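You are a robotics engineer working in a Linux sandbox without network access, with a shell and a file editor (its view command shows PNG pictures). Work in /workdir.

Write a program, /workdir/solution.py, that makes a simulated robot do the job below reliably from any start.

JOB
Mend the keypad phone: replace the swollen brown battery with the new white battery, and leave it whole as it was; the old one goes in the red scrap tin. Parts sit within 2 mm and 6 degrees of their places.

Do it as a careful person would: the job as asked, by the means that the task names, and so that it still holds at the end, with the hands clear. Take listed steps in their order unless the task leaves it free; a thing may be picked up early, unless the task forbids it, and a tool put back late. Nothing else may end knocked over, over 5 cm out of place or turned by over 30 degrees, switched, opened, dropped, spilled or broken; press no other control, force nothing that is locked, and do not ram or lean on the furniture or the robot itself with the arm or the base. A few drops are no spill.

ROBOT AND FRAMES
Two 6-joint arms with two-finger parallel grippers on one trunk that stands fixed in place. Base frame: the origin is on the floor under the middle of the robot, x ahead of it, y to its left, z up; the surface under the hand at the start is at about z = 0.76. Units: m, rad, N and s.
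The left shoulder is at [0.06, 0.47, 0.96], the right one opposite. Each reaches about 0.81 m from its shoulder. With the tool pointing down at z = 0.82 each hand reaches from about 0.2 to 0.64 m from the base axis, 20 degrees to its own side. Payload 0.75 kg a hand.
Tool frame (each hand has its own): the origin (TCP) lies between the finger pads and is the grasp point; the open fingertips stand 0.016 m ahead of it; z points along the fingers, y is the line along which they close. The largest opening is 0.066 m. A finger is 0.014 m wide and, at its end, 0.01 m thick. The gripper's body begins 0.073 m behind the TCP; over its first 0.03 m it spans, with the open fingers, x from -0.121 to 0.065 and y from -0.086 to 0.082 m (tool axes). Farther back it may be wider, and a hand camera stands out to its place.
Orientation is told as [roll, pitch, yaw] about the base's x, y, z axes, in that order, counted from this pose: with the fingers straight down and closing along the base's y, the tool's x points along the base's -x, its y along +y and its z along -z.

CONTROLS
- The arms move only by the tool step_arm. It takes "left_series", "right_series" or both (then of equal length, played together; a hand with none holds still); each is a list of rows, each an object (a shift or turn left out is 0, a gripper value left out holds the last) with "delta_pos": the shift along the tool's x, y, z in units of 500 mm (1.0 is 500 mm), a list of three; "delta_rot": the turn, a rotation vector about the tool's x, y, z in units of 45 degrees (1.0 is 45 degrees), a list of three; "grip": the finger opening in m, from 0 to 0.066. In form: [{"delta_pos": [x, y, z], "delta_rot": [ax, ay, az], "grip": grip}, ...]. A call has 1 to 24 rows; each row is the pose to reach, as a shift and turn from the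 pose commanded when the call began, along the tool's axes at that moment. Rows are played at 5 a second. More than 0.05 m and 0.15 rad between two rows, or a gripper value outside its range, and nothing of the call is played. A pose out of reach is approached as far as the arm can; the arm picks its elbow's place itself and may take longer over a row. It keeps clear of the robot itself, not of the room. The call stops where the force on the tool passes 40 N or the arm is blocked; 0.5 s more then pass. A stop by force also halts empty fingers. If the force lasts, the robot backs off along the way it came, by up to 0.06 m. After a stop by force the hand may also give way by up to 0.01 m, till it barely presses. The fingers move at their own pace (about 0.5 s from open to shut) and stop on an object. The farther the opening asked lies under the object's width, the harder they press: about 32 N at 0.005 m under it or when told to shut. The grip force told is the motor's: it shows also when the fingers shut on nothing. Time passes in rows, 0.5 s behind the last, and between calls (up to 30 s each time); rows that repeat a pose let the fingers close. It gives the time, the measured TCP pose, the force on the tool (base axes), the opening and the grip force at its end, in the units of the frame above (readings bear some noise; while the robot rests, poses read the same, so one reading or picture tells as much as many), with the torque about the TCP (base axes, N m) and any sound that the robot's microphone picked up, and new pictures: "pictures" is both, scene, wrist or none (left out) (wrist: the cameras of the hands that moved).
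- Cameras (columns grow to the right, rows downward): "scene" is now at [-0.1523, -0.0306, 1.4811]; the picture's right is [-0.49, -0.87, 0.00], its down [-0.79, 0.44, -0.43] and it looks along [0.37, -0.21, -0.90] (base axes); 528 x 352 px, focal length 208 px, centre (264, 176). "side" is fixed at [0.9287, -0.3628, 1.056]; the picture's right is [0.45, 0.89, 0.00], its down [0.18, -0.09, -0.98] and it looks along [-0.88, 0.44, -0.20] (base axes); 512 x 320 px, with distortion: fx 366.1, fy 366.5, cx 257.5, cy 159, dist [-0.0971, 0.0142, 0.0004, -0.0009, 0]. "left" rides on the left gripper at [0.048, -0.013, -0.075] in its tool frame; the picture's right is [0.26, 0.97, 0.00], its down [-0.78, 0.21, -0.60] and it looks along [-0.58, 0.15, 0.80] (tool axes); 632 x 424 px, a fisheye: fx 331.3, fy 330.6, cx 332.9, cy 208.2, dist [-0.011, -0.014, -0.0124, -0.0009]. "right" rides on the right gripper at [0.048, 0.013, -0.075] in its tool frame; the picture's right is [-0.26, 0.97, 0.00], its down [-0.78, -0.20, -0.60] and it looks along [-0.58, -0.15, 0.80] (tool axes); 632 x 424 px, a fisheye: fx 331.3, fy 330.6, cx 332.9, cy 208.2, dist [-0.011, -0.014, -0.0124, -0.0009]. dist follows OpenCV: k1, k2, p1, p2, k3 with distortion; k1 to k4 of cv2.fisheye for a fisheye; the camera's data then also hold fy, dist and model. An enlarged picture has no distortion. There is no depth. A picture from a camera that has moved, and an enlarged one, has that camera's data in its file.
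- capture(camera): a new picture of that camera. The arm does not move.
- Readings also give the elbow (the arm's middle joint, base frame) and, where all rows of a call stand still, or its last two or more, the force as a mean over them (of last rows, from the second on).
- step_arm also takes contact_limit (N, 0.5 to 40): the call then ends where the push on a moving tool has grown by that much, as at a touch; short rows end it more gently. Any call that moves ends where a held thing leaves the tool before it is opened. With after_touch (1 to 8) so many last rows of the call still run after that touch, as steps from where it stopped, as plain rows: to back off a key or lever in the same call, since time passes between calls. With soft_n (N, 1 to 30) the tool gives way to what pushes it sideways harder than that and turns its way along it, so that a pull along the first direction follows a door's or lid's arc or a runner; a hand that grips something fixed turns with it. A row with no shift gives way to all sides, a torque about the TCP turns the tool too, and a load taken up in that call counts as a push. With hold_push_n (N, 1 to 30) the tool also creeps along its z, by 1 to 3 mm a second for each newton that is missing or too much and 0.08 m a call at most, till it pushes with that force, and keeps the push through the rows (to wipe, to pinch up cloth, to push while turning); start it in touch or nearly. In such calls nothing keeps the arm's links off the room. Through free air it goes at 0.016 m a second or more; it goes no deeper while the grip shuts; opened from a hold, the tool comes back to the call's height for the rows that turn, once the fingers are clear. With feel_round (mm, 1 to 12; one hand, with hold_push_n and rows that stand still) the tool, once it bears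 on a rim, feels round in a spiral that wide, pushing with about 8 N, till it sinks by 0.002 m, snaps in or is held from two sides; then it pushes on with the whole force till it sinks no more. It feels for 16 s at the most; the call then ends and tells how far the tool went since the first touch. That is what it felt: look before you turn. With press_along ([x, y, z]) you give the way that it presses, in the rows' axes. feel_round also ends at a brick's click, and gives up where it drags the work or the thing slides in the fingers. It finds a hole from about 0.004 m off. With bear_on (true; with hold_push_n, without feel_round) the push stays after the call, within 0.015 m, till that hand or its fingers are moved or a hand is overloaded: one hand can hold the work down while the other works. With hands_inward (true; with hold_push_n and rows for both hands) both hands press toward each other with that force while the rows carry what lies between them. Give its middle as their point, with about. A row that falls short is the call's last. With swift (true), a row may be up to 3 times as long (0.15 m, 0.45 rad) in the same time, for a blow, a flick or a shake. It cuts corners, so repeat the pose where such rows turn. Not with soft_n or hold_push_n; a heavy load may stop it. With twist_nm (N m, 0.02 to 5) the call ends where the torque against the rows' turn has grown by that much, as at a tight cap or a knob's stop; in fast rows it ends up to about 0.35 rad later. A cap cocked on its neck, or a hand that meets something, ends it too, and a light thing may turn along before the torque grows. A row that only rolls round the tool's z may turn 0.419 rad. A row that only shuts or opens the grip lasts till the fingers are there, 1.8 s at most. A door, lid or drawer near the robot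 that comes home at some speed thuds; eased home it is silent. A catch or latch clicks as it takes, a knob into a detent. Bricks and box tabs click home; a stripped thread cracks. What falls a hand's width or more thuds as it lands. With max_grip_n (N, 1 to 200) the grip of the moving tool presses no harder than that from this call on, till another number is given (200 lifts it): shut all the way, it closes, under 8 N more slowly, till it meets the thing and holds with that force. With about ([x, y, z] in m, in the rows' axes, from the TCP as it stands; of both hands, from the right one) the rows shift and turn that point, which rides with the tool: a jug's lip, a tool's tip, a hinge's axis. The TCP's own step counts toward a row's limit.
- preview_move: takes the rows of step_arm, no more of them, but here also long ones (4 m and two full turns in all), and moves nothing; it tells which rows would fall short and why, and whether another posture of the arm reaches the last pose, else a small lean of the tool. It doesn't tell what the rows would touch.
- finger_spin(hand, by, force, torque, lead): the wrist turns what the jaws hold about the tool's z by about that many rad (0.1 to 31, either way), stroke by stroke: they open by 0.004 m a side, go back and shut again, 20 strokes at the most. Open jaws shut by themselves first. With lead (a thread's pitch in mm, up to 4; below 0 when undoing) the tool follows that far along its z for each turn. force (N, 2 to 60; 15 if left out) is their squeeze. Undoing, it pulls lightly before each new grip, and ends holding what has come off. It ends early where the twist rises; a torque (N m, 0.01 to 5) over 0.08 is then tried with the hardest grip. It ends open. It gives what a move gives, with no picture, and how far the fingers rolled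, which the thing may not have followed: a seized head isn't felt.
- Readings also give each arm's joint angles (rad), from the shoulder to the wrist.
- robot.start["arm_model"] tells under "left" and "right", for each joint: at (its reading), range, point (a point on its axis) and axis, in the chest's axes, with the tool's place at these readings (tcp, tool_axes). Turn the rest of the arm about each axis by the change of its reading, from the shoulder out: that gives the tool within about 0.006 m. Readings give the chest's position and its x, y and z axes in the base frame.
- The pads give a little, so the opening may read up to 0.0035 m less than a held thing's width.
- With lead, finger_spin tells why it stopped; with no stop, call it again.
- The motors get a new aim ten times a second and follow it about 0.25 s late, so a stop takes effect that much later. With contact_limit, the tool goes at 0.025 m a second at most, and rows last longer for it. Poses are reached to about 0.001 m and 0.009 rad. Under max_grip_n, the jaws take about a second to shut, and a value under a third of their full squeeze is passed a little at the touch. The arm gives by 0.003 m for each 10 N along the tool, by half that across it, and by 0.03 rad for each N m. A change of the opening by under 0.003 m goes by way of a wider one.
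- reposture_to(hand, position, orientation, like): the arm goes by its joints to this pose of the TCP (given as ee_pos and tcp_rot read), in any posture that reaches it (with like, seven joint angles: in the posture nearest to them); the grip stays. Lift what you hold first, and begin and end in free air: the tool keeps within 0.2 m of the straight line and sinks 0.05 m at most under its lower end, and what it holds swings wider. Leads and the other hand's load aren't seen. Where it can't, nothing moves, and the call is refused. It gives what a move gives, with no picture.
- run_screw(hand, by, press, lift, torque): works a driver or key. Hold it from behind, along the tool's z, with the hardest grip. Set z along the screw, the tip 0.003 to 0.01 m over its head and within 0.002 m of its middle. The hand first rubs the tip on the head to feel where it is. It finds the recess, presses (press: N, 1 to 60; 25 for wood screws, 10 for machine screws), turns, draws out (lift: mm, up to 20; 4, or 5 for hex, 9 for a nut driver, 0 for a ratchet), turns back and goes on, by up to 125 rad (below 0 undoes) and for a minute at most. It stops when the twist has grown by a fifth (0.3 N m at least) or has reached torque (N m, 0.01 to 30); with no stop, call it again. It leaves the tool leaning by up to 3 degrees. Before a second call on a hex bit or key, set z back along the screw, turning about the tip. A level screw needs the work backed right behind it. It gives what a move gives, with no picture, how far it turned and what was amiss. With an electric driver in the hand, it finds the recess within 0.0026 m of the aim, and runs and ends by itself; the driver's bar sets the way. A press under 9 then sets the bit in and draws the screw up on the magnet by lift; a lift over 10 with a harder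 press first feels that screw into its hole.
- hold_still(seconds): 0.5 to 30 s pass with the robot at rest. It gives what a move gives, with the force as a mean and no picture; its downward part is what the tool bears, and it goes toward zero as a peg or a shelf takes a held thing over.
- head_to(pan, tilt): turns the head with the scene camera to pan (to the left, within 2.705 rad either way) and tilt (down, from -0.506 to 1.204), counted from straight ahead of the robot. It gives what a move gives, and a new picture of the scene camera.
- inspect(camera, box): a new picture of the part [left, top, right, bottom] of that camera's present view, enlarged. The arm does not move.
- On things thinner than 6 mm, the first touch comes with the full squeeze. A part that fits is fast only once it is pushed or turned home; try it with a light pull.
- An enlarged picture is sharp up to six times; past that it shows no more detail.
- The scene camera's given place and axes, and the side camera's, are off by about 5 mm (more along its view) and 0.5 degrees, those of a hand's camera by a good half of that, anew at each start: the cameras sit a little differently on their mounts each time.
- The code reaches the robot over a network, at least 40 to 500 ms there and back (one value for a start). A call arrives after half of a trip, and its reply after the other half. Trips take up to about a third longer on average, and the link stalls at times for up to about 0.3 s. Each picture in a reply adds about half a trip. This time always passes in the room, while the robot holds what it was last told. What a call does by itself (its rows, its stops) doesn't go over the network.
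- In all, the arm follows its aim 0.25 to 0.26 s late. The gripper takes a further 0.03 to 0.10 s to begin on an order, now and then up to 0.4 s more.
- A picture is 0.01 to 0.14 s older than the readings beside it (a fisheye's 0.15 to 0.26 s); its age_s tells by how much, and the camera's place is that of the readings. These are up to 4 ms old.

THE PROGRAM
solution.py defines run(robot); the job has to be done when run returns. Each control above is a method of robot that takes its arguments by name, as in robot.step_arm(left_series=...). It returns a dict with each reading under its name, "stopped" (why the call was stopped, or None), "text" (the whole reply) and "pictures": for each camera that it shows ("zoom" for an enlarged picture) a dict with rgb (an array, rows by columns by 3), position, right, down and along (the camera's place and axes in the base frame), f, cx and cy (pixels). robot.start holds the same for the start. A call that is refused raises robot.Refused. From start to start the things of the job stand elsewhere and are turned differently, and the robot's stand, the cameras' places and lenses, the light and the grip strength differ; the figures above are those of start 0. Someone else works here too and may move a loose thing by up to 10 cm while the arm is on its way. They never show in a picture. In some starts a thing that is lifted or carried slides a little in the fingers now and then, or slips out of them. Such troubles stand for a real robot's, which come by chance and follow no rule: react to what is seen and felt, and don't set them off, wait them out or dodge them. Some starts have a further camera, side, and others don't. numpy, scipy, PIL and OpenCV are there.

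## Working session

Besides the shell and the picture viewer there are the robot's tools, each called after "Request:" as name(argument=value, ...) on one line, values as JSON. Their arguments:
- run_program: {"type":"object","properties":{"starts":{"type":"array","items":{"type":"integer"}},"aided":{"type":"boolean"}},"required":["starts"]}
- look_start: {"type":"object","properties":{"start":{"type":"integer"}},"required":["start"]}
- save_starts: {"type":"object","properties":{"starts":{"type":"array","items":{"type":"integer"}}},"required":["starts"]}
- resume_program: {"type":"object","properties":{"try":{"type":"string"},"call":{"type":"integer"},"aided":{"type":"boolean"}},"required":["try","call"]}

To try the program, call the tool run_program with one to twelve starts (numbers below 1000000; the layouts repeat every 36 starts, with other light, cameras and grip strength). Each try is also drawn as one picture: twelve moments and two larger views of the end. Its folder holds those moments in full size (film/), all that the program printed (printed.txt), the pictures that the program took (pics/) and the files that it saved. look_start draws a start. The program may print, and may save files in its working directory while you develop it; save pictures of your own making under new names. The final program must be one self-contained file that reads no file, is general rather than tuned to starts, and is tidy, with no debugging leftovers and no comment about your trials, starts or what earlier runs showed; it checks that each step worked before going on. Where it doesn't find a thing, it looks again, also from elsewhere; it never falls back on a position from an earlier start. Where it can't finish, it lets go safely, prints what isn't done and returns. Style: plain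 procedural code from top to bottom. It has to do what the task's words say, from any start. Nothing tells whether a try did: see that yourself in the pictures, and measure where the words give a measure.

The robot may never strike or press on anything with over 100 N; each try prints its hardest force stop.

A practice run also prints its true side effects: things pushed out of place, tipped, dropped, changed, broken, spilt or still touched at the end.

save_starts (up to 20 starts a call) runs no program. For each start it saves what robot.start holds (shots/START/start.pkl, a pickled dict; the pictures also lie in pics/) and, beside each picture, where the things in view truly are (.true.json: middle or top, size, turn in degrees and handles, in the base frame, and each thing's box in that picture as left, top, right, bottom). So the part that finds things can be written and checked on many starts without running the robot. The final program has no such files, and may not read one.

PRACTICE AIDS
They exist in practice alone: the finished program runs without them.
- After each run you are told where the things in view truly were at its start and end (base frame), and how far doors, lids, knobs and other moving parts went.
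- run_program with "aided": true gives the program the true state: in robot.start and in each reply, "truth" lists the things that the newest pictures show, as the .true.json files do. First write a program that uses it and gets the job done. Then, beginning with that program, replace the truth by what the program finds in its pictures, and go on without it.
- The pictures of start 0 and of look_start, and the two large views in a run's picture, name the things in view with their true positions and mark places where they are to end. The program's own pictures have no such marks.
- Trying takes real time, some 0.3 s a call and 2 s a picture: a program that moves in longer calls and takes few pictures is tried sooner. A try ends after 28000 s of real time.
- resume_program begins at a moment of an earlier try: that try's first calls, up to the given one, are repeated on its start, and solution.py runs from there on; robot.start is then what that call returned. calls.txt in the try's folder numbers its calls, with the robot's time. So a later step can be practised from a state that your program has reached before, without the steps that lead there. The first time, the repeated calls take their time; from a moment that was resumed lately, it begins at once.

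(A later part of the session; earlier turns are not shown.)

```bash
    """The silhouette of a rounded slab as the eye sees it."""
    E = []
    for k, (a, b) in enumerate(oblong(x0 + radius, x1 - radius, radius - width / 2, width / 2 - radius, top)):
        angles = (k - 1 + np.linspace(0, 1, 5 if radius > 2 else 2)) * np.pi / 2
        arc = [np.add(b, radius * np.array([np.cos(t), np.sin(t), 0])) for t in angles]
        E += [lines([(arc[0] + np.subtract(a, b), arc[0])], kind, 2), lines(list(zip(arc, arc[1:])), kind, 3)]
    E = np.vstack(E)
    out = np.cross(E[:, 3:6], [0, 0, 1])
    sight = eye - E[:, :3]
    facing = (sight * out).sum(1)
    slope = np.arctan2(np.abs(facing), sight[:, 2])
    E[:, :3] -= out * (bevel / 1000 * (1 - np.cos(slope)))[:, None]
    inset = bevel * (1 - np.sin(slope))
    E[:, 2] = np.where(facing > 0, bottom + inset, top - inset) / 1000
    return E


def cover_edges(eye):
    return outline(-39.35, 39.35, 50, 5.8, 0, -8.8, 0.7, GREENER, eye)


def tin_edges(eye):
    return outline(-60, 60, 90, 8, 0, -28, 1, -GREENER, eye)


def battery_edges(eye):
    """A battery's rim, its black band and its contacts."""
    top = lines(oblong(-26.3, 26.3, -16.7, 16.7, -0.1), BRIGHT, 2)
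    sight = eye - top[:, :3]
    over_side = (np.cross(top[:, 3:6], [0, 0, 1]) * sight).sum(1) > 0.2 * sight[:, 2]
    rim = np.vstack([outline(-26.6, 26.6, 34, 0.8, 0, -5, 0.2, BRIGHT, eye), top[over_side]])
    E = [rim[(rim[:, 0] < 0.019) | (rim[:, 2] < -0.002)], lines([((18.8, -16, 0), (18.8, 16, 0))], BRIGHT)]
    for y in (-4, -8, -12):
        a, _, b, c = oblong(21.8, 25.6, y - 1.35, y + 1.35, 0)
        E.append(lines([a, b, c], BRIGHT, 1))
    return np.vstack(E)


def face_edges(eye):
    """Those of a battery's edges that show when it lies in the bay."""
    E = battery_edges(eye)
    return E[E[:, 2] > -0.002]


def head_edges(eye):
    """The rim of the phone's head, and its speaker's slots."""
    rim = outline(-39.3, 76.55, 50, 7.6, 0, -14.3, 2.1, GREYER, eye)
    slots = [lines(oblong(44.85, 51.9, y - 0.65, y + 0.65, 0), BRIGHT, 2.5) for y in range(-9, 10, 3)]
    return np.vstack([rim[rim[:, 0] > 0.046]] + slots)


def whole_edges(eye):
    cover, seam = cover_edges(eye), lines([((39.1, -17, -0.3), (39.1, 17, -0.3))], GREENER, 2)
    return np.vstack([cover[cover[:, 0] < 0.035], seam, head_edges(eye)])


def open_edges(eye):
    """The open phone's head, body, contacts and the walls of its bay."""
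    body = outline(-39.3, 76.55, 50, 7.6, -6.9, -14.3, 1.7, GREYER, eye)
    contacts = [lines(oblong(26.5, 29.4, y - 1.15, y + 1.15, -4.15)[:3], BRIGHT) for y in (-4, -8, -12)]
    walls = [((-29.3, -17, -4.1), (-29.3, 17, -4.1)), ((26.4, 17, -4.1), (26.4, -1, -4.1))]
    for a, b in ((-27.5, -16.4), (12.5, 25)):
        walls += [((a, 18.35, -4.1), (b, 18.35, -4.1)), ((b, -18.35, -4.1), (a, -18.35, -4.1))]
    return np.vstack([head_edges(eye), body[body[:, 0] < 0.034], *contacts, lines(walls, BRIGHT)])


def empty_edges(eye):
    labels = oblong(-23.45, -3.4, -14, 14, -8) + oblong(4.45, 20.5, -13, 13, -8)
    return np.vstack([open_edges(eye), lines(labels, BRIGHT, 2.3)])


def loaded_edges(eye):
    return np.vstack([open_edges(eye), face_edges(eye - BAY[:3, 3]) + np.r_[BAY[:3, 3], [0] * 6]])


def battery_looks(colour, x=0, top=0, bottom=5):
    """Like all looks, patches in the order of painting: their bounds in x, y and depth, and their colour."""
    return [(x - 26.5, x + 26.5, -17, 17, top, bottom, colour),
            (x + 19, x + 26, -16.6, 16.6, top, top, BLACK),
            (x + 22, x + 26.5, -13, -3, top, top, GOLD),
            (x - 21, x - 14.4, -10.3, 10.3, top, top, (0.55, 0.1, -0.07))]


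BODY = [(-39.3, 76.7, -25, 25, 7, 16, GREY), (-37, -29, -19, 19, 4, 4, PALE),
        (26, 35, -22, 22, 4, 4, PALE), (26, 29.4, -13, -3, 4, 4, GOLD)]
HEAD = [(39.3, 76.7, -25, 25, 0, 7, GREY), (44.4, 51.4, -9.6, 9.6, 0, 0, (0.25, 0.1, -0.07))]
LABELS = [(-23.5, -3.4, -14, 14, 8, 8, WHITE), (4.5, 20.5, -13, 13, 8, 8, (0.6, 0.08, -0.04))]

# A thing's box holds its least and most x, half its width and its height. It is gripped at one of its grips (the
# first by choice), so deep and so hard; a loose one also elsewhere. Its mark is a place along it, a tint, and the
# least of that tint that shows there. The weight evens out the scores of the phone's forms.
COVER = dict(name='cover', box=(-0.0393, 0.0393, 0.025, 0.0085), grips=[0], depth=0.0065, squeeze=20, loose=True,
             edges=cover_edges, looks=[(-39.3, 39.3, -25, 25, 0, 8, TEAL)], hues=[TEALISH])
NEW = dict(name='new battery', box=(-0.0265, 0.0265, 0.017, 0.0053), grips=[0], depth=0.0043, squeeze=15, loose=True,
           edges=battery_edges, looks=battery_looks(WHITE), hues=[DULL], mark=(0.002, [0, 0, -1], 0.008))
OLD = dict(NEW, name='old battery', looks=battery_looks(BEIGE), mark=(0.002, [0, 0, 1], -0.008))
TIN = dict(name='tin', box=(-0.06, 0.06, 0.045, 0.028),
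           edges=tin_edges, looks=[(-60, 60, -45, 45, 0, 18, RED)], hues=[REDDISH])
EMPTY = dict(name='phone', box=(-0.0393, 0.0767, 0.025, 0.016), grips=[0.048, 0.015], depth=0.012, squeeze=30,
             loose=False, edges=empty_edges, looks=BODY + LABELS + HEAD, hues=[DULL], mark=(0.06, [0, 1, 0], 0.045),
             weight=1.06)
WITH_OLD = dict(EMPTY, edges=loaded_edges, looks=BODY + battery_looks(BEIGE, -1.2, 3, 3) + HEAD, weight=1)
WITH_NEW = dict(WITH_OLD, looks=BODY + battery_looks(WHITE, -1.2, 3, 3) + HEAD)
WHOLE = dict(EMPTY, edges=whole_edges, looks=BODY + HEAD + COVER['looks'], hues=[DULL, TEALISH], weight=0.78)

BAY = frame([-0.0012, 0, -0.0032])  # the battery's place in the phone
ON_HEAD = np.array([0.055, 0, 0])   # where the phone can be held down
BENCH = frame([0.42, 0, TABLE])     # the middle of what both hands reach


def corners(thing, margin=0):
    x0, x1, y, depth = thing['box']
    return np.array([[a, b, c] for a in (x0 - margin, x1 + margin) for b in (-y - margin, y + margin)
                     for c in (0, -depth)])


def footprint(thing):
    x0, x1, y, _ = thing['box']
    return np.array([[a, b, 0] for a in np.linspace(x0, x1, 7) for b in np.linspace(-y, y, 4)])


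def on_table(thing, T):
    """The pose of a thing that lies flat on the table under T."""
    return level(heading(T), [*T[:2, 3], TABLE + thing['box'][3]])


def lies_on(phone, thing, T):
    """Whether a thing at T reaches over the phone."""
    x0, x1, y, _ = WHOLE['box']
    P = apply(inv(phone) @ T, footprint(thing))
    return np.any((P[:, 0] > x0) & (P[:, 0] < x1) & (np.abs(P[:, 1]) < y))
E
cat > a_see.py <<'E'


# ---------------------------------------------------------------- pictures

def pixels(pic, P):
    """Where points, given in the camera's frame, lie in its picture."""
    x, y, z = P[..., 0], P[..., 1], P[..., 2]
    if pic.get('model') == 'fisheye':
        r = np.hypot(x, y) + 1e-12
        t = np.arctan2(r, z)
        g = t * np.polyval([*pic['dist'][::-1], 1], t * t) / r
    else:
        g = 1 / np.maximum(z, 1e-4)
    return np.stack([pic['cx'] + pic['f'] * x * g, pic['cy'] + pic.get('fy', pic['f']) * y * g], -1)


def sample(img, uv):
    uv = uv.astype(np.float32)
    return cv2.remap(img, uv[..., 0], uv[..., 1], cv2.INTER_LINEAR, borderMode=cv2.BORDER_REPLICATE)


def coloured(pic):
    r, g, b = cv2.split(cv2.GaussianBlur(pic['rgb'].astype(np.float32), (0, 0), 0.8) + 12)
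    light = r + g + b
    return dict(pic, colours=np.dstack([light / np.median(light), (g - r) / (g + r), (g - b) / (g + b)]))


def zoom(robot, camera, lens, P):
    """An enlarged picture that holds the points P, given in the camera's frame."""
    uv = pixels(lens, P)
    size = lens['rgb'].shape[1::-1]
    lo = np.clip(uv.min(0), 0, np.subtract(size, 40))
    hi = np.clip(uv.max(0), lo + 40, size)
    return coloured(robot.inspect(camera=camera, box=[int(v) for v in (*lo, *hi)])['pictures']['zoom'])


def unhidden(pic, bodies):
    """A mask of what these convex bodies, given in the camera's frame, leave free."""
    free = np.ones(pic['rgb'].shape[:2], np.float32)
    for P in bodies:
        cv2.fillConvexPoly(free, cv2.convexHull(np.clip(pixels(pic, P), -2e4, 2e4).astype(np.int32)), 0)
    free[:3], free[-3:], free[:, :3], free[:, -3:] = 0, 0, 0, 0
    return free


def without(pic, thing, T, margin):
    """The picture with a thing at T masked out."""
    return dict(pic, free=pic['free'] * unhidden(pic, [apply(inv(pic['place']) @ T, corners(thing, margin))]))


def hand_picture(robot, hand, P):
    """The hand camera's picture of the points P, with the fingers masked out."""
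    place = hand['pose'] @ hand['eye']
    pic = zoom(robot, hand['name'], robot.start['pictures'][hand['name']], apply(inv(place), P))
    y = hand['opening'] / 2
    finger = np.array([[side * x, y + out, z] for side in (-1, 1) for x, z, outs in
                       ((0.0062, 0.001, (-0.001, 0.003)), (0.02, -0.045, (-0.001, 0.025))) for out in outs])
    fingers = [apply(inv(hand['eye']), TIP_IN_VIEW + finger * [1, side, 1]) for side in (-1, 1)]
    return dict(pic, place=place, free=unhidden(pic, fingers))


def scene_picture(robot, T, length, width):
    """The scene camera's picture of the table around T."""
    lens = robot.head_to(pan=0, tilt=0.95)['pictures']['scene']
    part = np.array([[T[0, 3] + x * length, T[1, 3] + y * width, TABLE] for x in (-0.5, 0.5) for y in (-0.5, 0.5)])
    pic = zoom(robot, 'scene', lens, apply(inv(camera_pose(lens)), part))
    return dict(pic, place=camera_pose(pic), free=unhidden(pic, []))


# ---------------------------------------------------------------- matching a thing's looks

def overhead(pic, plane, reach, cell):
    """The picture's colours on a square of the plane, less the bare table's, and where the picture shows it."""
    s = np.arange(-round(reach / cell), round(reach / cell) + 1) * cell
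    x, y = np.meshgrid(s, s)
    uv = pixels(pic, apply(inv(pic['place']) @ plane, np.dstack([x, y, 0 * x])))
    blur = 0.4 * np.linalg.norm(np.diff(uv[len(s) // 2, len(s) // 2:][:2], axis=0))
    C = sample(cv2.GaussianBlur(pic['colours'], (0, 0), np.clip(blur, 0.3, 8)), uv)
    C[..., 0] = np.log(C[..., 0])
    shown = sample(pic['free'], uv) > 0.99
    brown = shown & (C[..., 1] < -0.045) & (C[..., 1] > -0.22)
    C -= np.median(C[brown], 0) if brown.sum() > 50 else np.float32(WOOD)
    return C * shown[..., None], shown


def bare(C):
    return (np.abs(C[..., 1]) < 0.045) & (np.abs(C[..., 2]) < 0.06)


def hues(C):
    red, green = C[..., 1] < -0.11, C[..., 1] > 0.2
    return np.select([red, green & (C[..., 2] < -0.08 - 0.1 * C[..., 1]), green & (C[..., 2] > 0.07), green],
                     [REDDISH, BLUISH, GREENISH, TEALISH], DULL)


def evened(colours):
    """Scales colours so that faint differences count beside strong ones."""
    return (np.arcsinh(np.multiply(colours, [1, 20, 15])) * [3, 1, 1]).astype(np.float32)


def drawing(thing, slant, cell):
    """The thing on the bare table, with the sides that show at this slant, and the drawing's first corner."""
    P = corners(thing, 0.007)
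    P = P[:, :2] - P[:, 2:] * slant
    x, y = np.meshgrid(*(np.arange(lo, hi, cell) for lo, hi in zip(P.min(0), P.max(0))))
    img = np.zeros(x.shape + (3,), np.float32)
    for x0, x1, y0, y1, top, bottom, colour in thing['looks']:
        for depth in np.linspace(bottom, top, (bottom - top + 7) // 4):
            u, v = x * 1000 - depth * slant[0], y * 1000 - depth * slant[1]
            inside = np.array([np.minimum(u - x0, x1 - u), np.minimum(v - y0, y1 - v)]) / cell / 1000
            shaded = np.subtract(colour, [0.45 if depth > top else 0, 0, 0])
            img += np.clip(inside + 0.5, 0, 1).prod(0)[..., None] * (evened(shaded) - img)
    return img - img.mean((0, 1)), P.min(0)


def likeness(img, squared, shown, D):
    """How well the drawing D matches the shown part of an image at each place, from about -1 to 1."""
    match = cv2.matchTemplate(img, D, cv2.TM_CCORR)
    sums, squares, area = (cv2.boxFilter(v, -1, D.shape[1::-1], anchor=(0, 0), normalize=False)
                           [:match.shape[0], :match.shape[1]] for v in (img, squared, shown + 1e-3))
    drawn = np.dstack([cv2.matchTemplate(shown, v, cv2.TM_CCORR) for v in (*cv2.split(D), (D * D).sum(2))])
    spread = squares + drawn[..., 3] - ((sums ** 2).sum(2) + (drawn[..., :3] ** 2).sum(2)) / area
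    return 2.1 * (match - (sums * drawn[..., :3]).sum(2) / area) / (spread + 0.1 * (D * D).sum())


def search(pic, thing, guess, reach, yaws, cell):
    """The score and pose of the best match of the thing's drawing, near the guess and in its plane."""
    C, shown = overhead(pic, guess, reach + np.linalg.norm(corners(thing, 0.015), axis=1).max(), cell)
    C = evened(C) * cv2.blur(np.isin(hues(C), thing['hues']).astype(np.float32), (3, 3))[..., None]
    layers = [C, (C * C).sum(2), shown.astype(np.float32)]
    n, best = len(C) // 2, (-1, guess)
    for yaw in yaws:
        plane = guess @ level(yaw)
        eye = (inv(plane) @ pic['place'])[:3, 3]
        D, corner = drawing(thing, np.clip(eye[:2] / eye[2], -1.5, 1.5), cell)
        turned = cv2.getRotationMatrix2D((n, n), np.degrees(yaw), 1)
        score = likeness(*(cv2.warpAffine(layer, turned, C.shape[:2]) for layer in layers), D)
        x, y = np.meshgrid(*((np.arange(m) - n) * cell - c for m, c in zip(score.shape[::-1], corner)))
        k = np.argmax(np.where(np.hypot(x, y) <= reach, score, -1))
        if score.flat[k] > best[0]:
            best = (score.flat[k], plane @ frame([x.flat[k], y.flat[k], 0]))
    return best


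def has_mark(pic, thing, T):
    """Whether the thing's tint shows at T. It tells the batteries apart, and the phone from its loose parts."""
    if 'mark' not in thing:
        return True
    x, tint, least = thing['mark']
    return np.median(overhead(pic, T @ frame([x, 0, 0]), 0.1, 0.002)[0][45:56, 45:56] @ tint) > least


def spy(pic, thing, guess, reach):
    """The score and pose of the thing's best match near the guess, turned any way. It passes over a like thing."""
    for _ in range(2):
        T = search(pic, thing, guess, reach, np.radians(np.arange(0, 360, 15)), 0.003)[1]
        halves = [search(pic, thing, T, 0.008, half + np.radians(np.arange(-9, 10, 3)), 0.001) for half in (0, np.pi)]
        for score, found in sorted(halves, key=lambda match: -match[0]):
            if has_mark(pic, thing, found):
                log('   spy', model_name(thing), reach, float(score), mm(found)[[0, 1, 5]])  #D
                return score * thing.get('weight', 1), found
        log('   spy', model_name(thing), reach, 'passes over', float(score), mm(found)[[0, 1, 5]])  #D
        pic = without(pic, thing, T, 0.004)
    return 0, guess


# ---------------------------------------------------------------- fitting a thing's edges

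def across(pic, T, E):
    """The edge points in the picture, with the ways along and across their edges."""
    uv = pixels(pic, apply(T, E[:, :3]))
    t = pixels(pic, apply(T, E[:, :3] + 1e-4 * E[:, 3:6])) - uv
    t /= np.linalg.norm(t, axis=1, keepdims=True) + 1e-12
    return uv, t, t[:, ::-1] * [1, -1]


def edge_steps(pic, T, E, reach):
    """For each edge point: the best fitting colour step within reach across it, that way, and the step's strength."""
    uv, t, n = across(pic, T, E)
    s = np.arange(-reach - 1, reach + 1.01, 0.5)
    line = uv[:, None] + s[None, :, None] * n[:, None]
    profile = sum(sample(pic['colours'], line + a * t[:, None]) for a in (-3, -1.5, 0, 1.5, 3)) / 5
    g = ((profile[:, 4:] - profile[:, :-4]) * E[:, None, 6:]).sum(2)
    s = s[2:-2]
    k = np.clip(np.argmax(g * np.exp(-0.5 * (s / reach) ** 2), 1), 1, len(s) - 2)
    a, b, c = (g[np.arange(len(k)), k + i] for i in (-1, 0, 1))
    d = s[k] + 0.5 * np.clip(0.5 * (a - c) / np.minimum(a - 2 * b + c, -1e-6), -1, 1)
    return uv + d[:, None] * n, n, b


def best_shifts(pic, edges, guess, reach, depth=0):
    """The three distinct shifts of the guess, in its own axes, that lay its edges best on the picture's."""
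    T = inv(pic['place']) @ guess
    E = edges(inv(T)[:3, 3])
    steps = [np.arange(-round(r / 0.0006), round(r / 0.0006) + 1) * 0.0006 for r in (reach, reach, depth)]
    shifts = np.stack(np.meshgrid(*steps), -1).reshape(-1, 3)
    n = 3 * across(pic, T, E)[2]
    uv = pixels(pic, apply(T, E[None, :, :3] + shifts[:, None]))
    step = ((sample(pic['colours'], uv + n) - sample(pic['colours'], uv - n)) * E[:, 6:]).sum(2)
    score, best = (np.clip(step, -0.25, 0.25) * sample(pic['free'], uv)).sum(1), []
    for _ in range(3):
        best.append(shifts[score.argmax()])
        score[np.linalg.norm(shifts - best[-1], axis=1) < 0.002] = -np.inf
    return best


def fit(pic, edges, guess, doubt, shift=(0, 0, 0), reaches=(10, 6, 4, 3, 2)):
    """A pose refined by the edges and held near the guess by the doubt (m, rad), and the share of edges that agree."""
    start, sigma = inv(pic['place']) @ guess, np.repeat(doubt, 3)
    x = np.r_[shift, 0, 0, 0] / sigma

    def posed(x):
        return start @ frame(x[:3] * sigma[:3], turn(x[3:] * sigma[3:]))

    def misses(x):
        return ((pixels(pic, apply(posed(x), E[:, :3])) - found) * n).sum(1)

    for reach in reaches:
        E = edges(inv(posed(x))[:3, 3])
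        E = E[sample(pic['free'], pixels(pic, apply(posed(x), E[None, :, :3])))[0] > 0.99]
        if len(E) < 12:
            return guess, 0
        found, n, strength = edge_steps(pic, posed(x), E, reach)
        sure = np.clip(strength / 0.06, 0, 1)
        for _ in range(4):
            r = misses(x)
            J = np.stack([(misses(x + 1e-3 * e) - r) / 1e-3 for e in np.eye(6)], 1)
            w = sure ** 2 / ((reach / 4) ** 2 + r ** 2) / 4
            x = x - np.linalg.solve(J.T @ (J * w[:, None]) + np.eye(6), J.T @ (w * r) + x)
    agrees, lengthwise = (np.abs(misses(x)) < 1) & (sure > 0.4), np.abs(E[:, 3]) > 0.7
    each_way = [agrees[way].mean() + 0.2 for way in (lengthwise, ~lengthwise) if way.sum() > 7]
    return pic['place'] @ posed(x), min([agrees.sum() / max(len(E), 60)] + each_way)


def track(pic, edges, guess, doubt):
    """The pose and share of edges that are known to within some mm."""
    best = (guess, 0)
    for shift in best_shifts(pic, edges, guess, 0.0045):
        found = fit(pic, edges, guess, doubt, shift)
        if found[1] > best[1] + 0.03:
            best = found
        if best[1] >= 0.93:
            break
    seen(pic, edges, guess, *best)  #D
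    return best


def identify(pic, thing, guess, reach, halves=(0,)):
    """Likewise for a thing that is only roughly known and may lie aslant. It fits from starts around its matches."""
    best, rng = (guess, 0), np.random.default_rng(0)
    matches = [search(pic, thing, guess, reach, half + np.radians(np.arange(-15, 16, 3)), 0.001) for half in halves]
    starts = [T for score, T in sorted(matches, key=lambda match: -match[0]) if score > 0.25]
    for k in range(16 * len(starts)):
        start, scatter = best[0] if k % 4 == 3 else starts[k % 4 % len(starts)], float(k > 1)
        start = start @ frame(rng.normal(0, 0.002 * scatter, 3), turn(rng.normal(0, 0.12 * scatter, 3) * [1, 1, 0.1]))
        found = fit(pic, thing['edges'], start, (0.01, 0.1), reaches=(30, 20, 12, 8, 5, 3, 2)[k // 4 % 3:])
        if found[1] > best[1] + 0.03:
            best = found
        if best[1] >= 0.93:
            break
    seen(pic, thing['edges'], guess, *best)  #D
    return best


def follow(pic, thing, guess, doubt, reach):
    """Tracks a thing, and seeks it farther off where that fits badly."""
    best = track(pic, thing['edges'], guess, doubt)
    found = identify(pic, thing, guess, reach) if best[1] < 0.82 else best
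    return found if 1 - found[1] < 0.45 * (1 - best[1]) else best
E
cat > a_find.py <<'E'


# ---------------------------------------------------------------- looking with a hand

def find_camera(robot, hand):
    """Finds where the hand's camera really sits, from its view of the open fingertips, till it has had a clear one."""
    if hand['sighted'] > 0.9:
        return
    ends = []
    for side in (-1, 1):
        a, b = (TIP_IN_VIEW * 1000 + [x, side * (hand['opening'] * 500 - 0.1), 0] for x in (5, -5))
        c = a + [0, side * 1.7, 0]
        pairs = (c + [2.4, side * 5.1, -12], c), (a, b), (b, b + [-5.4, side * 1.45, -15])
        ends += [pair[::side] for pair in pairs]
    E = lines(ends, GREYER - BRIGHT, 1.0)
    pic = hand_picture(robot, hand, apply(hand['pose'], E[:, :3] * [2, 1.25, 1]))
    pic['free'] = unhidden(pic, [])
    shift = best_shifts(pic, lambda eye: E, hand['pose'], 0.007, 0.007)[0]
    tool, share = fit(pic, lambda eye: E, hand['pose'], (0.003, 0.002), shift)
    log('eye', hand['name'], mm(inv(hand['pose']) @ tool), share)  #D
    if share > hand['sighted']:
        hand['eye'], hand['sighted'] = inv(tool) @ pic['place'], share


def span(thing, hold):
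    """The width of a thing between the fingers."""
    x0, x1, y, _ = thing['box']
    return x1 - x0 if abs(hold[0, 1]) > 0.7 else 2 * y


def has_hold(hand, thing):
    return abs(hand['opening'] + 0.001 - span(thing, hand['hold'])) < 0.0035


def peer(robot, hand, P=np.zeros((0, 3))):
    """The hand's picture of the points P. It also notes how the load sits in the fingers, and masks the load out."""
    if not hand['load']:
        return hand_picture(robot, hand, P)
    thing, T = hand['load'], hand['pose'] @ hand['held']
    pic = hand_picture(robot, hand, np.vstack([P, apply(T, corners(thing, 0.006))]))
    found, share = follow(pic, thing, T, (0.003, 0.03), 0.012)
    if share < 0.45 or not has_hold(hand, thing):
        raise Setback(f"the {thing['name']} does not sit in the fingers as it should")
    hand['held'] = inv(hand['pose']) @ found
    return without(pic, thing, found, 0.0006)


def look(robot, hand, thing, guess, rough=False):
    """The thing's pose as the hand's camera sees it."""
    pic = peer(robot, hand, apply(guess, corners(thing, 0.03 if rough else 0.008)))
    if not rough:
        T, share = follow(pic, thing, guess, (0.0015, 0.008), 0.025)
    elif thing['edges'] is battery_edges:
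        T, share = identify(pic, thing, spy(pic, thing, guess, 0.035)[1], 0.012, (0, np.pi))
        share = share if has_mark(pic, thing, T) else 0
    else:
        T, share = identify(pic, thing, guess, 0.035)
    if share < (0.62 if rough else 0.5):
        raise Setback(f"the {thing['name']} is not where it was")
    PLACES[thing['name']] = T
    return T


def sits(robot, hand, phone, body, part, place, slack):
    """Whether a part has its place on the phone, each told by its edges. The hand goes where it sees the head, too."""
    hold = hand['hold']
    move(robot, hand, phone @ frame([0.03 if hold[0, 0] > 0 else 0, 0, HOVER]) @ hold, 0.012, WIDE)
    pic = peer(robot, hand, apply(phone, corners(WHOLE, 0.008)))
    phone, share = track(pic, body, phone, (0.0015, 0.008))
    found, part_share = track(pic, part, phone @ place, (0.0015, 0.03))
    log('   sits', mm(inv(phone @ place) @ found), share, part_share)  #D
    return share > 0.55 and part_share > 0.7 and near(found, phone @ place, slack, 30 * slack)


# ---------------------------------------------------------------- finding things on the bench

def park(robot, hand):
    """Draws the hand back and takes it out of the scene camera's view."""
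    if hand['parked']:
        return
    rest = frame([0.30, 0.36 * hand['side'], TABLE + 0.22], DOWN)
    back = (TABLE + 0.08 - hand['pose'][2, 3]) / -hand['pose'][2, 2]
    if back > 0.005:
        move(robot, hand, hand['pose'] @ frame([0, 0, -back]), 0.015)
    move(robot, hand, rest, 0.04, WIDE)
    note(robot.reposture_to(hand=hand['name'], position=rest[:3, 3].tolist(), orientation=[0, 0, 0],
                            like=np.insert(joints_for(hand, rest), 2, 0).tolist()))
    hand.update(aim=between(rest, hand['pose'], 0.5), parked=True)
    find_camera(robot, hand)


def pictures(robot, view, T):
    """The view of the bench and, as more are asked for, a closer one around T and each hand's of its half."""
    yield view
    yield scene_picture(robot, T, 0.34, 0.4)
    for hand in HANDS.values():
        half = np.array([[x, y * hand['side'], 0] for x in (-0.2, 0.2) for y in (-0.08, 0.3)])
        move(robot, hand, frame([0.27, 0.1 * hand['side'], TABLE + 0.27], DOWN), 0.04)
        pic = hand_picture(robot, hand, apply(BENCH, half))
        park(robot, hand)
        yield pic


def find(robot, view, forms, sure):
    """Which of its forms a thing has, and its pose on the table. In doubt it looks again, also from elsewhere."""
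    name, matches = forms[0]['name'], []
    last = PLACES.get(name, BENCH)
    for pic in pictures(robot, view, last):
        for T, reach in ((last, 0.02 if pic is view else 0.13), (BENCH, 0.28)):
            matches += [(*spy(pic, form, on_table(form, T), reach), form) for form in forms]
        score, T, form = max(matches, key=lambda match: match[0])
        if score > sure:
            break
    if score < 0.75 * sure:
        raise Setback(f'the {name} is not to be seen')
    PLACES[name] = T
    return form, T


def survey(robot):
    """The view of the whole bench. It also finds the tin."""
    view = scene_picture(robot, BENCH, 0.46, 0.64)
    VIEWS.append((len(LOG) - 1, dict(PLACES)))  #D
    find(robot, view, [TIN], 0.4)
    return view


def find_part(robot, view, thing):
    """The pose of the cover or of a battery, with the way round and the slant at which a hand saw it last."""
    last = PLACES.get(thing['name'])
    T = find(robot, view, [thing], 0.7)[1]
    if last is not None:
        if abs(swing(last, T)) > np.pi / 2:
            T = T @ level(np.pi)
        if near(T, last, 0.03, 0.6):
            T = level(swing(last, T), T[:3, 3]) @ frame(R=last[:3, :3])
    PLACES[thing['name']] = T
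    return T


def find_in_bay(battery, phone):
    """A battery that the scene shows over the bay, loose unless it lies in it, and its pose as a hand saw it turned."""
    T = phone @ BAY
    last = PLACES.get(battery['name'], T)
    if near(T, last, 0.045):
        T = frame(T[:3, 3], last[:3, :3])
    return dict(battery, loose=not near(T, phone @ BAY, 0.005, 0.3)), T
E
cat > a_plan.py <<'E'


# ---------------------------------------------------------------- room and reach

def hand_balls(T, opening):
    """The hand at a pose, or at each of many, as balls (x, y, z, radius), the fingers' fourteen first."""
    y = opening / 2
    finger = [(0, y + 0.003, 0.009, 0.007), (0.003, y + 0.006, 0, 0.009), (0.002, y + 0.011, -0.014, 0.015)]
    finger += [(x, y + 0.016, z, 0.016) for x in (-0.014, 0.015) for z in (-0.034, -0.052)]
    body = [(0, y, -0.085, 0.023) for y in np.linspace(-0.064, 0.064, 7)]
    body += [(-0.028, 0, -0.092, 0.02), (0.025, 0, -0.092, 0.02)]
    for y in (-0.013, 0.013):
        body += [(0.048, y, -0.082, 0.015), (-0.103, y, -0.111, 0.021), (-0.08, y, -0.121, 0.021),
                 (-0.055, y, -0.122, 0.021)]
    wrist = [(-0.008, 0, -0.115, 0.04), (-0.008, 0, -0.15, 0.04), (0, 0, -0.195, 0.038)]
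    B = np.vstack([finger, np.multiply(finger, [1, -1, 1, 1]), body, wrist])
    return np.insert(apply(T, B[:, :3]), 3, B[:, 3], axis=-1)


def arm_balls(hand, T, opening):
    elbow, wrist = forward(hand, joints_for(hand, T))[2][2:4]
    return np.vstack([hand_balls(T, opening), np.linspace([*elbow, 0.036], [*wrist, 0.036], 7)])


def clearance(A, B):
    return (np.linalg.norm(A[:, None, :3] - B[:, :3], axis=2) - A[:, None, 3] - B[:, 3]).min()


def lack(value, ample, least):
    """A cost: zero for an ample value, rising to one at the least that will do, and unfit below that."""
    short = np.maximum(0, (ample - value) / (ample - least))
    return short ** 2 + UNFIT * (short > 1)


def strain(hand, T, opening):
    """How ill a pose, or each of many, suits the arm: by its joints and its room to the table, tin and trunk."""
    q, B = joints_for(hand, T), hand_balls(T, opening)
    P, radius = B[..., :3], B[..., 3]
    in_tin = apply(inv(PLACES['tin']), P)
    outside = np.abs(in_tin[..., :2]) - TIN['box'][1:3] + 0.0015
    to_wall = np.linalg.norm(np.maximum(outside, 0), axis=-1) + np.minimum(outside.max(-1), 0)
    to_trunk = np.linalg.norm(np.maximum(P[..., ::2] - [0.17, 0.83], 0), axis=-1)
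    return (lack(q[..., 2], 1.2, 0.55) + lack(q[..., 4], 0.6, 0.3) + lack(leeway(hand, q), 0.3, 0.1)
            + lack((P[..., 2] - radius)[..., 14:].min(-1) - TABLE, 0.055, 0.035)
            + lack((np.hypot(to_wall, np.maximum(in_tin[..., 2], 0)) - radius).min(-1), 0.012, -0.012)
            + lack((to_trunk - radius).min(-1), 0.04, 0.005))


def hold_strain(hand, thing, T, hold):
    opening = span(thing, hold) + SLACK
    return np.maximum(strain(hand, T @ hold, opening), strain(hand, raised(T @ hold, HOVER), opening))


def carry_strain(hand, thing, T, goals, hold):
    """The strain at each goal and on the level way there from T, on which no joint may go the long way round."""
    way = [level(heading(T) + u * swing(T, goals), T[:3, 3] + u * (goals[..., :3, 3] - T[:3, 3]))
           for u in np.linspace(0, 1, 4)]
    way = raised(np.array(way), 0.04) @ hold
    stride = np.abs(np.diff(joints_for(hand, way), axis=0)).max((0, -1))
    midway = strain(hand, way[1:3], span(thing, hold)).max(0)
    return np.maximum(hold_strain(hand, thing, goals, hold), midway) + lack(-stride, -0.5, -2)


def failures(hand, hold):
    """The cost of trying once more what has gone wrong."""
    return 0.05 * len(hand['failed']) + 0.12 * sum(near(hold, other, 0.012, 0.2) for other in hand['failed']) ** 2


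def cells(P):
    """Where points lie in the bench's overhead picture."""
    return np.clip(np.round((P[..., :2] - BENCH[:2, 3] + 0.3) / 0.003), 0, 200).astype(np.int32)


def at(chart, P):
    """What a chart of the bench holds at these points."""
    c = cells(P)
    return chart[c[..., 1], c[..., 0]]


def room_on_bench(view, thing, T, margin, is_free):
    """A chart of the distance to the nearest thing, with the place of a thing at T counted as free or as taken."""
    C, shown = overhead(view, BENCH, 0.3, 0.003)
    free = (shown & bare(C)).astype(np.uint8)
    if T is not None:
        cv2.fillConvexPoly(free, cv2.convexHull(cells(apply(T, corners(thing, margin)))), int(is_free))
    return cv2.distanceTransform(free, cv2.DIST_L2, 3) * 0.003


def free_spots(view, thing, T):
    """Poses for a thing that now lies at T, on bare table with room for the fingers, and the cost of each."""
    if thing['name'] == 'phone':
        room = room_on_bench(view, thing, T, 0.012, True)
    else:
        room = room_on_bench(view, WHOLE, PLACES.get('home'), 0.004, False)
    grid = np.meshgrid(np.arange(0.275, 0.56, 0.015), np.arange(-0.21, 0.22, 0.015), np.arange(16) * np.pi / 8)
    x, y, yaw = (v.ravel() for v in grid)
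    spots = level(heading(T) + yaw, np.c_[x, y, 0 * x + TABLE + thing['box'][3]])
    fingers = [[thing['grips'][0], side * (thing['box'][2] + 0.012), 0] for side in (-1, 1)]
    cost = lack(at(room, apply(spots, np.vstack([footprint(thing), fingers]))).min(1), 0.03, 0.008)
    cost = cost + 2 * np.hypot(x - T[0, 3], y - T[1, 3]) + 0.1 * (1 - np.cos(yaw))
    best = np.argsort(cost)[:4000]
    return spots[best], cost[best]


# ---------------------------------------------------------------- plans

def tips_at(p, R):
    """The tool's pose with the fingertips at p, turned by R from straight down."""
    return frame(p, R @ DOWN) @ frame(-TIP)


def touching(p, R):
    """Likewise, with the lowest corner of the shut fingertips at p."""
    return tips_at(p, R) @ frame(np.tanh(10 * (R @ DOWN)[2]) * [0.007, 0.005, 0])


def holds(thing):
    """The ways to hold a thing by its sides, as the tool's poses in its frame, each after its cost."""
    ways = []
    for k, x in enumerate(thing['grips']):
        for flip in (0, np.pi):
            for pitch in (-0.6, -0.45, -0.3, -0.15, 0, 0.15, 0.3, 0.45):
                cost = 2 * k + pitch ** 2
                if flip:
                    cost += 0.15
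                elif thing is COVER:
                    cost += lack(pitch, 0.1, -0.2)  # the camera has to see the phone's head past the cover
                tips = [x, 0, 0.007 * abs(np.sin(pitch)) - thing['depth']]
                ways.append((cost, tips_at(tips, turn([0, 0, flip]) @ turn([0, pitch, 0]))))
    return ways


def ways_to_hold(thing, poses):
    """The hands and holds that suit a thing at one of these poses, the best first, each after its cost."""
    ways = [(cost + failures(hand, hold) + hold_strain(hand, thing, poses, hold).min(), hand, hold)
            for hand in HANDS.values() for cost, hold in holds(thing)]
    return sorted((way for way in ways if way[0] < UNFIT), key=lambda way: way[0])


def best_way(thing, T):
    ways = ways_to_hold(thing, T)
    if not ways:
        raise Setback('no hand reaches there')
    return ways[0][1:]


def ways_to_take(view, thing, T, anywhere):
    """The ways to hold a thing at T, by the fingers' room beside its middle or, if anywhere will do, near its ends."""
    C = overhead(view, raised(BENCH, T[2, 3] - TABLE), 0.3, 0.003)[0]
    taken = ~bare(C) & (cv2.blur((hues(C) == BLUISH) * 1.0, (3, 3)) < 0.1)  # the blue rest is low enough
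    length = thing['box'][1] - thing['box'][0]
    sites = [(0, np.eye(4))]
    if anywhere:
        sites += [(0.6, frame([u * length, 0, 0])) for u in (-0.3, 0.3)]
    if anywhere and length + SLACK < WIDE:
        sites.append((0.6, level(np.pi / 2)))
    ways = []
    for extra, site in sites:
        finger = np.array([[thing['grips'][0] + x, span(thing, site) / 2 + y, 0]
                           for x in (-0.006, 0, 0.006) for y in (0.008, 0.012, 0.016)])
        extra += 2.5 * max(at(taken, apply(T @ site, finger * [1, side, 1])).mean() for side in (-1, 1))
        ways += [(cost + extra + failures(hand, site @ hold) - failures(hand, hold), hand, site @ hold)
                 for cost, hand, hold in ways_to_hold(thing, T @ site)]
    return sorted(ways, key=lambda way: way[0])


def plan_opening(phones, costs):
    """The cost, the best of these poses of the phone, a hand and hold for its cover, a hand and pose for its head."""
    leans = np.array([touching(ON_HEAD, turn(lean * np.array([-np.sin(way), np.cos(way), 0])) @ turn([0, 0, way + yaw]))
                      for way in np.radians(np.arange(-90, 91, 15))
                      for lean in np.radians([12, 24, 36]) for yaw in np.radians([-45, 0, 45])])
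    pinning = {name: np.array([0.5 * strain(hand, phones @ lean, 0) + failures(hand, lean) for lean in leans])
               for name, hand in HANDS.items()}
    plans = [(UNFIT,)]
    for cost, hold in holds(COVER):
        swept = np.vstack([hand_balls(raised(hold, u * HOVER), span(COVER, hold) + SLACK) for u in (0, 0.5, 1)])
        crowding = lack(np.array([clearance(swept, hand_balls(lean, 0)) for lean in leans]), 0.035, 0.015)
        for worker, holder in ((HANDS['left'], HANDS['right']), (HANDS['right'], HANDS['left'])):
            working = costs + cost + failures(worker, hold) + hold_strain(worker, COVER, phones, hold)
            total = working + pinning[holder['name']] + crowding[:, None]
            j, k = np.unravel_index(total.argmin(), total.shape)
            worker_balls = arm_balls(worker, raised(phones[k] @ hold, 0.02), WIDE)
            if clearance(worker_balls, arm_balls(holder, phones[k] @ leans[j], 0)) > 0.012:
                plans.append((total.min(), phones[k], worker, hold, holder, leans[j]))
    return min(plans, key=lambda plan: plan[0])


def plan_shift(view, phone):
    """The cost, and a hand, hold and spot to move the phone to where both hands can work on it."""
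    spots, costs = free_spots(view, WHOLE, phone)
    plans = [(UNFIT,)]
    for cost, hand, hold in ways_to_hold(WHOLE, phone)[:3]:
        moving = costs + 0.5 * (cost + carry_strain(hand, WHOLE, phone, spots, hold))
        easy = np.argsort(moving + 4 * np.abs(spots[:, 1, 3]))[:400]
        total, *plan = plan_opening(spots[easy], moving[easy])
        if plan:
            plans.append((total, hand, hold, plan[0]))
    return min(plans, key=lambda plan: plan[0])


def plan_stop(view, thing, T, ways, goals):
    """The cost, and a hand, hold and free spot to lay a thing down so that it can be taken from there to a goal."""
    spots, costs = free_spots(view, thing, T)
    onward = np.full(len(spots), 5.0)
    for cost, hand, hold in ways_to_hold(thing, goals)[:4]:
        goal = goals[hold_strain(hand, thing, goals, hold).argmin()]
        onward = np.minimum(onward, cost + carry_strain(hand, thing, goal, spots, hold))
    plans = [(UNFIT / 2, None, None, None)]
    for cost, hand, hold in ways[:6]:
        total = cost + costs + onward + 0.5 * carry_strain(hand, thing, T, spots, hold)
        plans.append((total.min(), hand, hold, spots[total.argmin()]))
    return min(plans, key=lambda plan: plan[0])


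def plan_carry(view, thing, T, goals, direct=True):
    """A hand and hold to take a thing, a spot to lay it down, and its goal: None where it must stop at the spot."""
    by_spot, *stop = plan_stop(view, thing, T, ways_to_take(view, thing, T, thing['loose']), goals)
    ways = ways_to_take(view, thing, T, False) if direct else []
    costs = np.array([cost + carry_strain(hand, thing, T, goals, hold) for cost, hand, hold in ways])
    log('   plan', thing['name'], 'stop', by_spot, *[stop[0]['name'], hd(stop[1]), mm(stop[2])[[0, 1, 5]]] if stop[0] else [], *[f"direct {costs.min():.2f} {w[1]['name']} {hd(w[2])}" for w in ways[costs.min(1).argmin():][:1]] if ways else [])  #D
    if ways and costs.min() < by_spot + 0.4:
        j, k = np.unravel_index(costs.argmin(), costs.shape)
        _, hand, hold = ways[j]
        spot = plan_stop(view, thing, goals[k], [ways[j]], goals)[3]
        return hand, hold, T if spot is None else spot, goals[k]
    if not stop[0]:
        raise Setback(f"the {thing['name']} is out of reach")
    return *stop, None


def plan_drag(view, thing, T):
    """A hand, hold and goal to slide a thing a little way over bare table."""
    hand, hold = best_way(thing, T)
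    room = room_on_bench(view, thing, T, 0.004, True)
    shifts = 0.05 * level(np.arange(16) * np.pi / 8)[:, :3, 0]
    goals = np.array([frame(shift) @ on_table(thing, T) for shift in shifts])
    swept = np.hstack([apply(goals, footprint(thing)) - u * shifts[:, None] for u in (0, 0.4)])
    costs = 10 * np.exp(-at(room, swept) / 0.008).mean(1) + hold_strain(hand, thing, goals, hold)
    return hand, hold, goals[costs.argmin()]
E
cat > a_do.py <<'E'


# ---------------------------------------------------------------- handling things

def tool_for(hand, T, place, height=0):
    """The tool's pose that puts the load, or the empty tool, at this height over a place given in the frame T."""
    return T @ raised(place, height) @ inv(hand['held'])


def come_over(robot, hand, thing, T, hold, place=np.eye(4), grip=WIDE):
    """Brings the empty hand over a place on a thing, and gives the thing's pose as that hand sees it."""
    hand['hold'] = hold
    move(robot, hand, raised(T @ place @ hold, HOVER), 0.035, grip)
    find_camera(robot, hand)
    found = look(robot, hand, thing, T, rough=True)
    hand['offset'] = frame(np.clip(found[:3, 3] - T[:3, 3], [-0.02, -0.02, -0.008], [0.02, 0.02, 0.008]))
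    return found


def close_in(robot, hand, thing, T, place, stages, grip=None):
    """Lowers the hand toward a place on a thing, and looks again after each stage: a height, or several in a row."""
    for heights in stages:
        goals = np.array([tool_for(hand, T, place, height) for height in np.atleast_1d(heights)])
        if leeway(hand, joints_for(hand, goals)).min() < 0:
            raise Setback(f"the {thing['name']} is too far off for the {hand['name']} arm")
        move(robot, hand, goals, 0.006, grip, learn=True)
        T = look(robot, hand, thing, T)
        log('   close', hand['name'], heights, gap(tool_for(hand, T, place, np.atleast_1d(heights)[-1]) @ frame(TIP), hand['pose'] @ frame(TIP)) * [1000, 1000, 1000, 57, 57, 57])  #D
    return T


def take(robot, hand, thing, spot, base, T, place=np.eye(4)):
    """Grips a thing that has this place on a base at T, or is that base. Fingers that keep falling short are blocked."""
    hold, short = hand['hold'], 0
    for stages in [[0.028, 0.014, 0]] + [[(0.016, 0)]] * 5:
        T = close_in(robot, hand, base, T, place @ hold, stages, span(thing, hold) + SLACK)
        miss = gap(T @ place @ hold @ frame(TIP), hand['pose'] @ frame(TIP))
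        short = short + miss[2] if miss[2] > 0.0011 else 0
        if (abs(miss[2]) < 0.0011 and np.hypot(*miss[:2]) < 0.0025) or short > 0.0075:
            break
    if abs(miss[2]) > min(0.0036, thing['depth'] - 0.0018):
        raise Setback(f"the fingers do not get down to the {thing['name']}")
    set_grip(robot, hand, span(thing, hold) - 0.012, max_grip_n=thing['squeeze'])
    if not has_hold(hand, thing):
        raise Setback(f"the fingers missed the {thing['name']}")
    hand.update(load=thing, held=inv(hold), spot=spot)
    return T


def check_load(robot, hand):
    """Looks at what was lifted, and makes sure that the phone has not come along with its cover."""
    if hand['load'] is not COVER:
        peer(robot, hand)
        return
    pic = peer(robot, hand, apply(hand['pose'] @ hand['held'], corners(WHOLE)))
    if track(pic, head_edges, hand['pose'] @ hand['held'], (0.002, 0.02))[1] > 0.8:
        hand['spot'] = None
        raise Setback('the phone hangs on its cover')


def lift(robot, hand):
    move(robot, hand, raised(hand['pose'], 0.02), 0.003)
    check_load(robot, hand)


def pick_up(robot, hand, thing, T, hold, spot):
    found = come_over(robot, hand, thing, T, hold)
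    turned = frame(T[:3, 3], found[:3, :3])
    if abs(swing(T, found)) > 0.4 or (not near(T, found, 1, 0.15) and hold_strain(hand, thing, turned, hold) > UNFIT):
        raise Setback(f"the {thing['name']} lies otherwise than it seemed")
    if thing['loose']:
        MISSED.append(thing)
    take(robot, hand, thing, spot, thing, found)
    MISSED.clear()
    lift(robot, hand)


def height_over_table(hand, tool):
    """How high the load's lowest corner is with the tool at this pose."""
    return apply(tool @ hand['held'], corners(hand['load']))[:, 2].min() - TABLE - hand['offset'][2, 3]


def carry(robot, hand, goal):
    """Takes the load over its goal, low but clear of the phone and the tin."""
    ends = hand['pose'], goal @ hand['hold']
    way = apply(inv(hand['offset'] @ PLACES['tin']), np.linspace(*((end @ hand['held'])[:3, 3] for end in ends), 30))
    to_tin = np.linalg.norm(np.maximum(np.abs(way[:, :2]) - TIN['box'][1:3], 0), axis=1).min()
    height = 0.042 if to_tin < np.linalg.norm(corners(hand['load']), axis=1).max() + 0.012 else 0.028
    move(robot, hand, [raised(end, height - height_over_table(hand, end)) for end in ends], 0.02)


def release(robot, hand):
    thing = hand['load']
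    PLACES[thing['name']] = hand['pose'] @ hand['held']
    hand.update(load=None, held=np.eye(4))
    set_grip(robot, hand, span(thing, hand['hold']) + SLACK)


def lower(robot, hand):
    """Lowers the load till the soft arm is held up by what bears it, eases off and lets go."""
    landed = raised(hand['pose'], -height_over_table(hand, hand['pose']))
    try:
        for depth in (0.008, 0.014, 0.02):
            move(robot, hand, raised(landed, -depth), 0.004)
            log('   lag', depth, 1000 * (hand['pose'][2, 3] - landed[2, 3] + depth), LOG[-1][2][hand['name'] + '_contact_force'])  #D
            if hand['pose'][2, 3] - landed[2, 3] + depth > 0.006:
                break
        move(robot, hand, hand['pose'])
    finally:
        release(robot, hand)


def lay_down(robot, hand):
    """Lays the load on its spot or, if the way there has failed before, where it is."""
    spot, hand['spot'] = hand['spot'], None
    if spot is not None:
        carry(robot, hand, hand['offset'] @ spot)
    lower(robot, hand)


def clear_hands(robot):
    """Lays down what a hand still holds, and parks both, an empty one first."""
    for hand in sorted(HANDS.values(), key=lambda hand: hand['load'] is not None):
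        if hand['load'] and has_hold(hand, hand['load']):
            lay_down(robot, hand)
        elif hand['load']:
            release(robot, hand)
        park(robot, hand)


def put_aside(robot, view, thing, T, goal):
    """Lays a thing on a free spot from which it can be taken to its goal."""
    clear_hands(robot)
    hand, hold, spot, _ = plan_carry(view, thing, T, goal[None], direct=False)
    pick_up(robot, hand, thing, T, hold, spot)
    lay_down(robot, hand)


def touch(robot, hand, thing, T):
    """Sets the shut fingertips on the middle of a thing. Gives its pose, and the tool's in its frame."""
    tips = touching([0, 0, 0], hand['hold'][:3, :3] @ DOWN)
    set_grip(robot, hand, 0)
    T = close_in(robot, hand, thing, T, tips, [(0.04, 0.026), 0.013])
    move(robot, hand, T @ tips, 0.004)
    return T, tips


def drag(robot, view, thing):
    """Slides a part that the fingers cannot get round to where they have more room."""
    T = find_part(robot, view, thing)
    hand, hold, goal = plan_drag(view, thing, T)
    log('   plan drag', hand['name'], hd(hold), mm(T), mm(goal))  #D
    found, tips = touch(robot, hand, thing, come_over(robot, hand, thing, T, hold))
    press(robot, hand, found @ tips, 8)
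    press(robot, hand, hand['offset'] @ goal @ tips, 8, rows=16)
    PLACES[thing['name']] = goal


def seat(robot, hand, form, phone, place):
    """Lines the load up just over its place on the phone, sets it in and lets go. Each push allows for past drift."""
    carry(robot, hand, phone @ place)
    peer(robot, hand)
    pushes, drift = 0, np.zeros(3)
    for k in range(14):
        phone = close_in(robot, hand, form, phone, place, [(CLEAR + 0.014, CLEAR)])
        miss = gap(phone @ raised(place, CLEAR), hand['pose'] @ hand['held'])
        if np.hypot(*miss[:2]) < 0.0012 + 0.0002 * k and abs(miss[2]) < 0.002 and pushes < 6:
            allowance = np.clip(0.5 * drift, -0.003, 0.003)
            move(robot, hand, frame(-allowance) @ tool_for(hand, phone, place, -0.0015), 0.0025)
            phone = look(robot, hand, form, phone)
            log('   seated', mm(inv(phone @ place) @ hand['pose'] @ hand['held']))  #D
            if 'snap' in HEARD[-1] or near(hand['pose'] @ hand['held'], phone @ place, 0.0025, 0.05):
                release(robot, hand)
                return
            pushes, drift = pushes + 1, drift + gap(phone @ place, hand['pose'] @ hand['held'])[:3]
    raise Setback(f"the {hand['load']['name']} does not go into its place")


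def install(robot, view, thing, T, form, phone, place):
    """Takes a loose part to its place on the phone or, if it cannot go there at once, to a spot from which it can."""
    hand, hold, spot, goal = plan_carry(view, thing, T, (phone @ place)[None], direct=not lies_on(phone, thing, T))
    if goal is None:
        pick_up(robot, hand, thing, T, hold, spot)
        lay_down(robot, hand)
    else:
        # The part will hide some of the phone, so the empty hand sights it first.
        phone = come_over(robot, hand, form, phone, hold, place)
        pick_up(robot, hand, thing, T, hold, spot)
        seat(robot, hand, form, phone, place)


def sight(robot, thing, phone):
    """Brings the best placed hand over the phone, and gives it with the pose at which it sees a thing there."""
    hand, hold = best_way(NEW, phone)
    return hand, come_over(robot, hand, thing, phone, hold)


def is_closed(robot, hand, phone, slack):
    return sits(robot, hand, phone, head_edges, cover_edges, np.eye(4), slack)


# ---------------------------------------------------------------- the job
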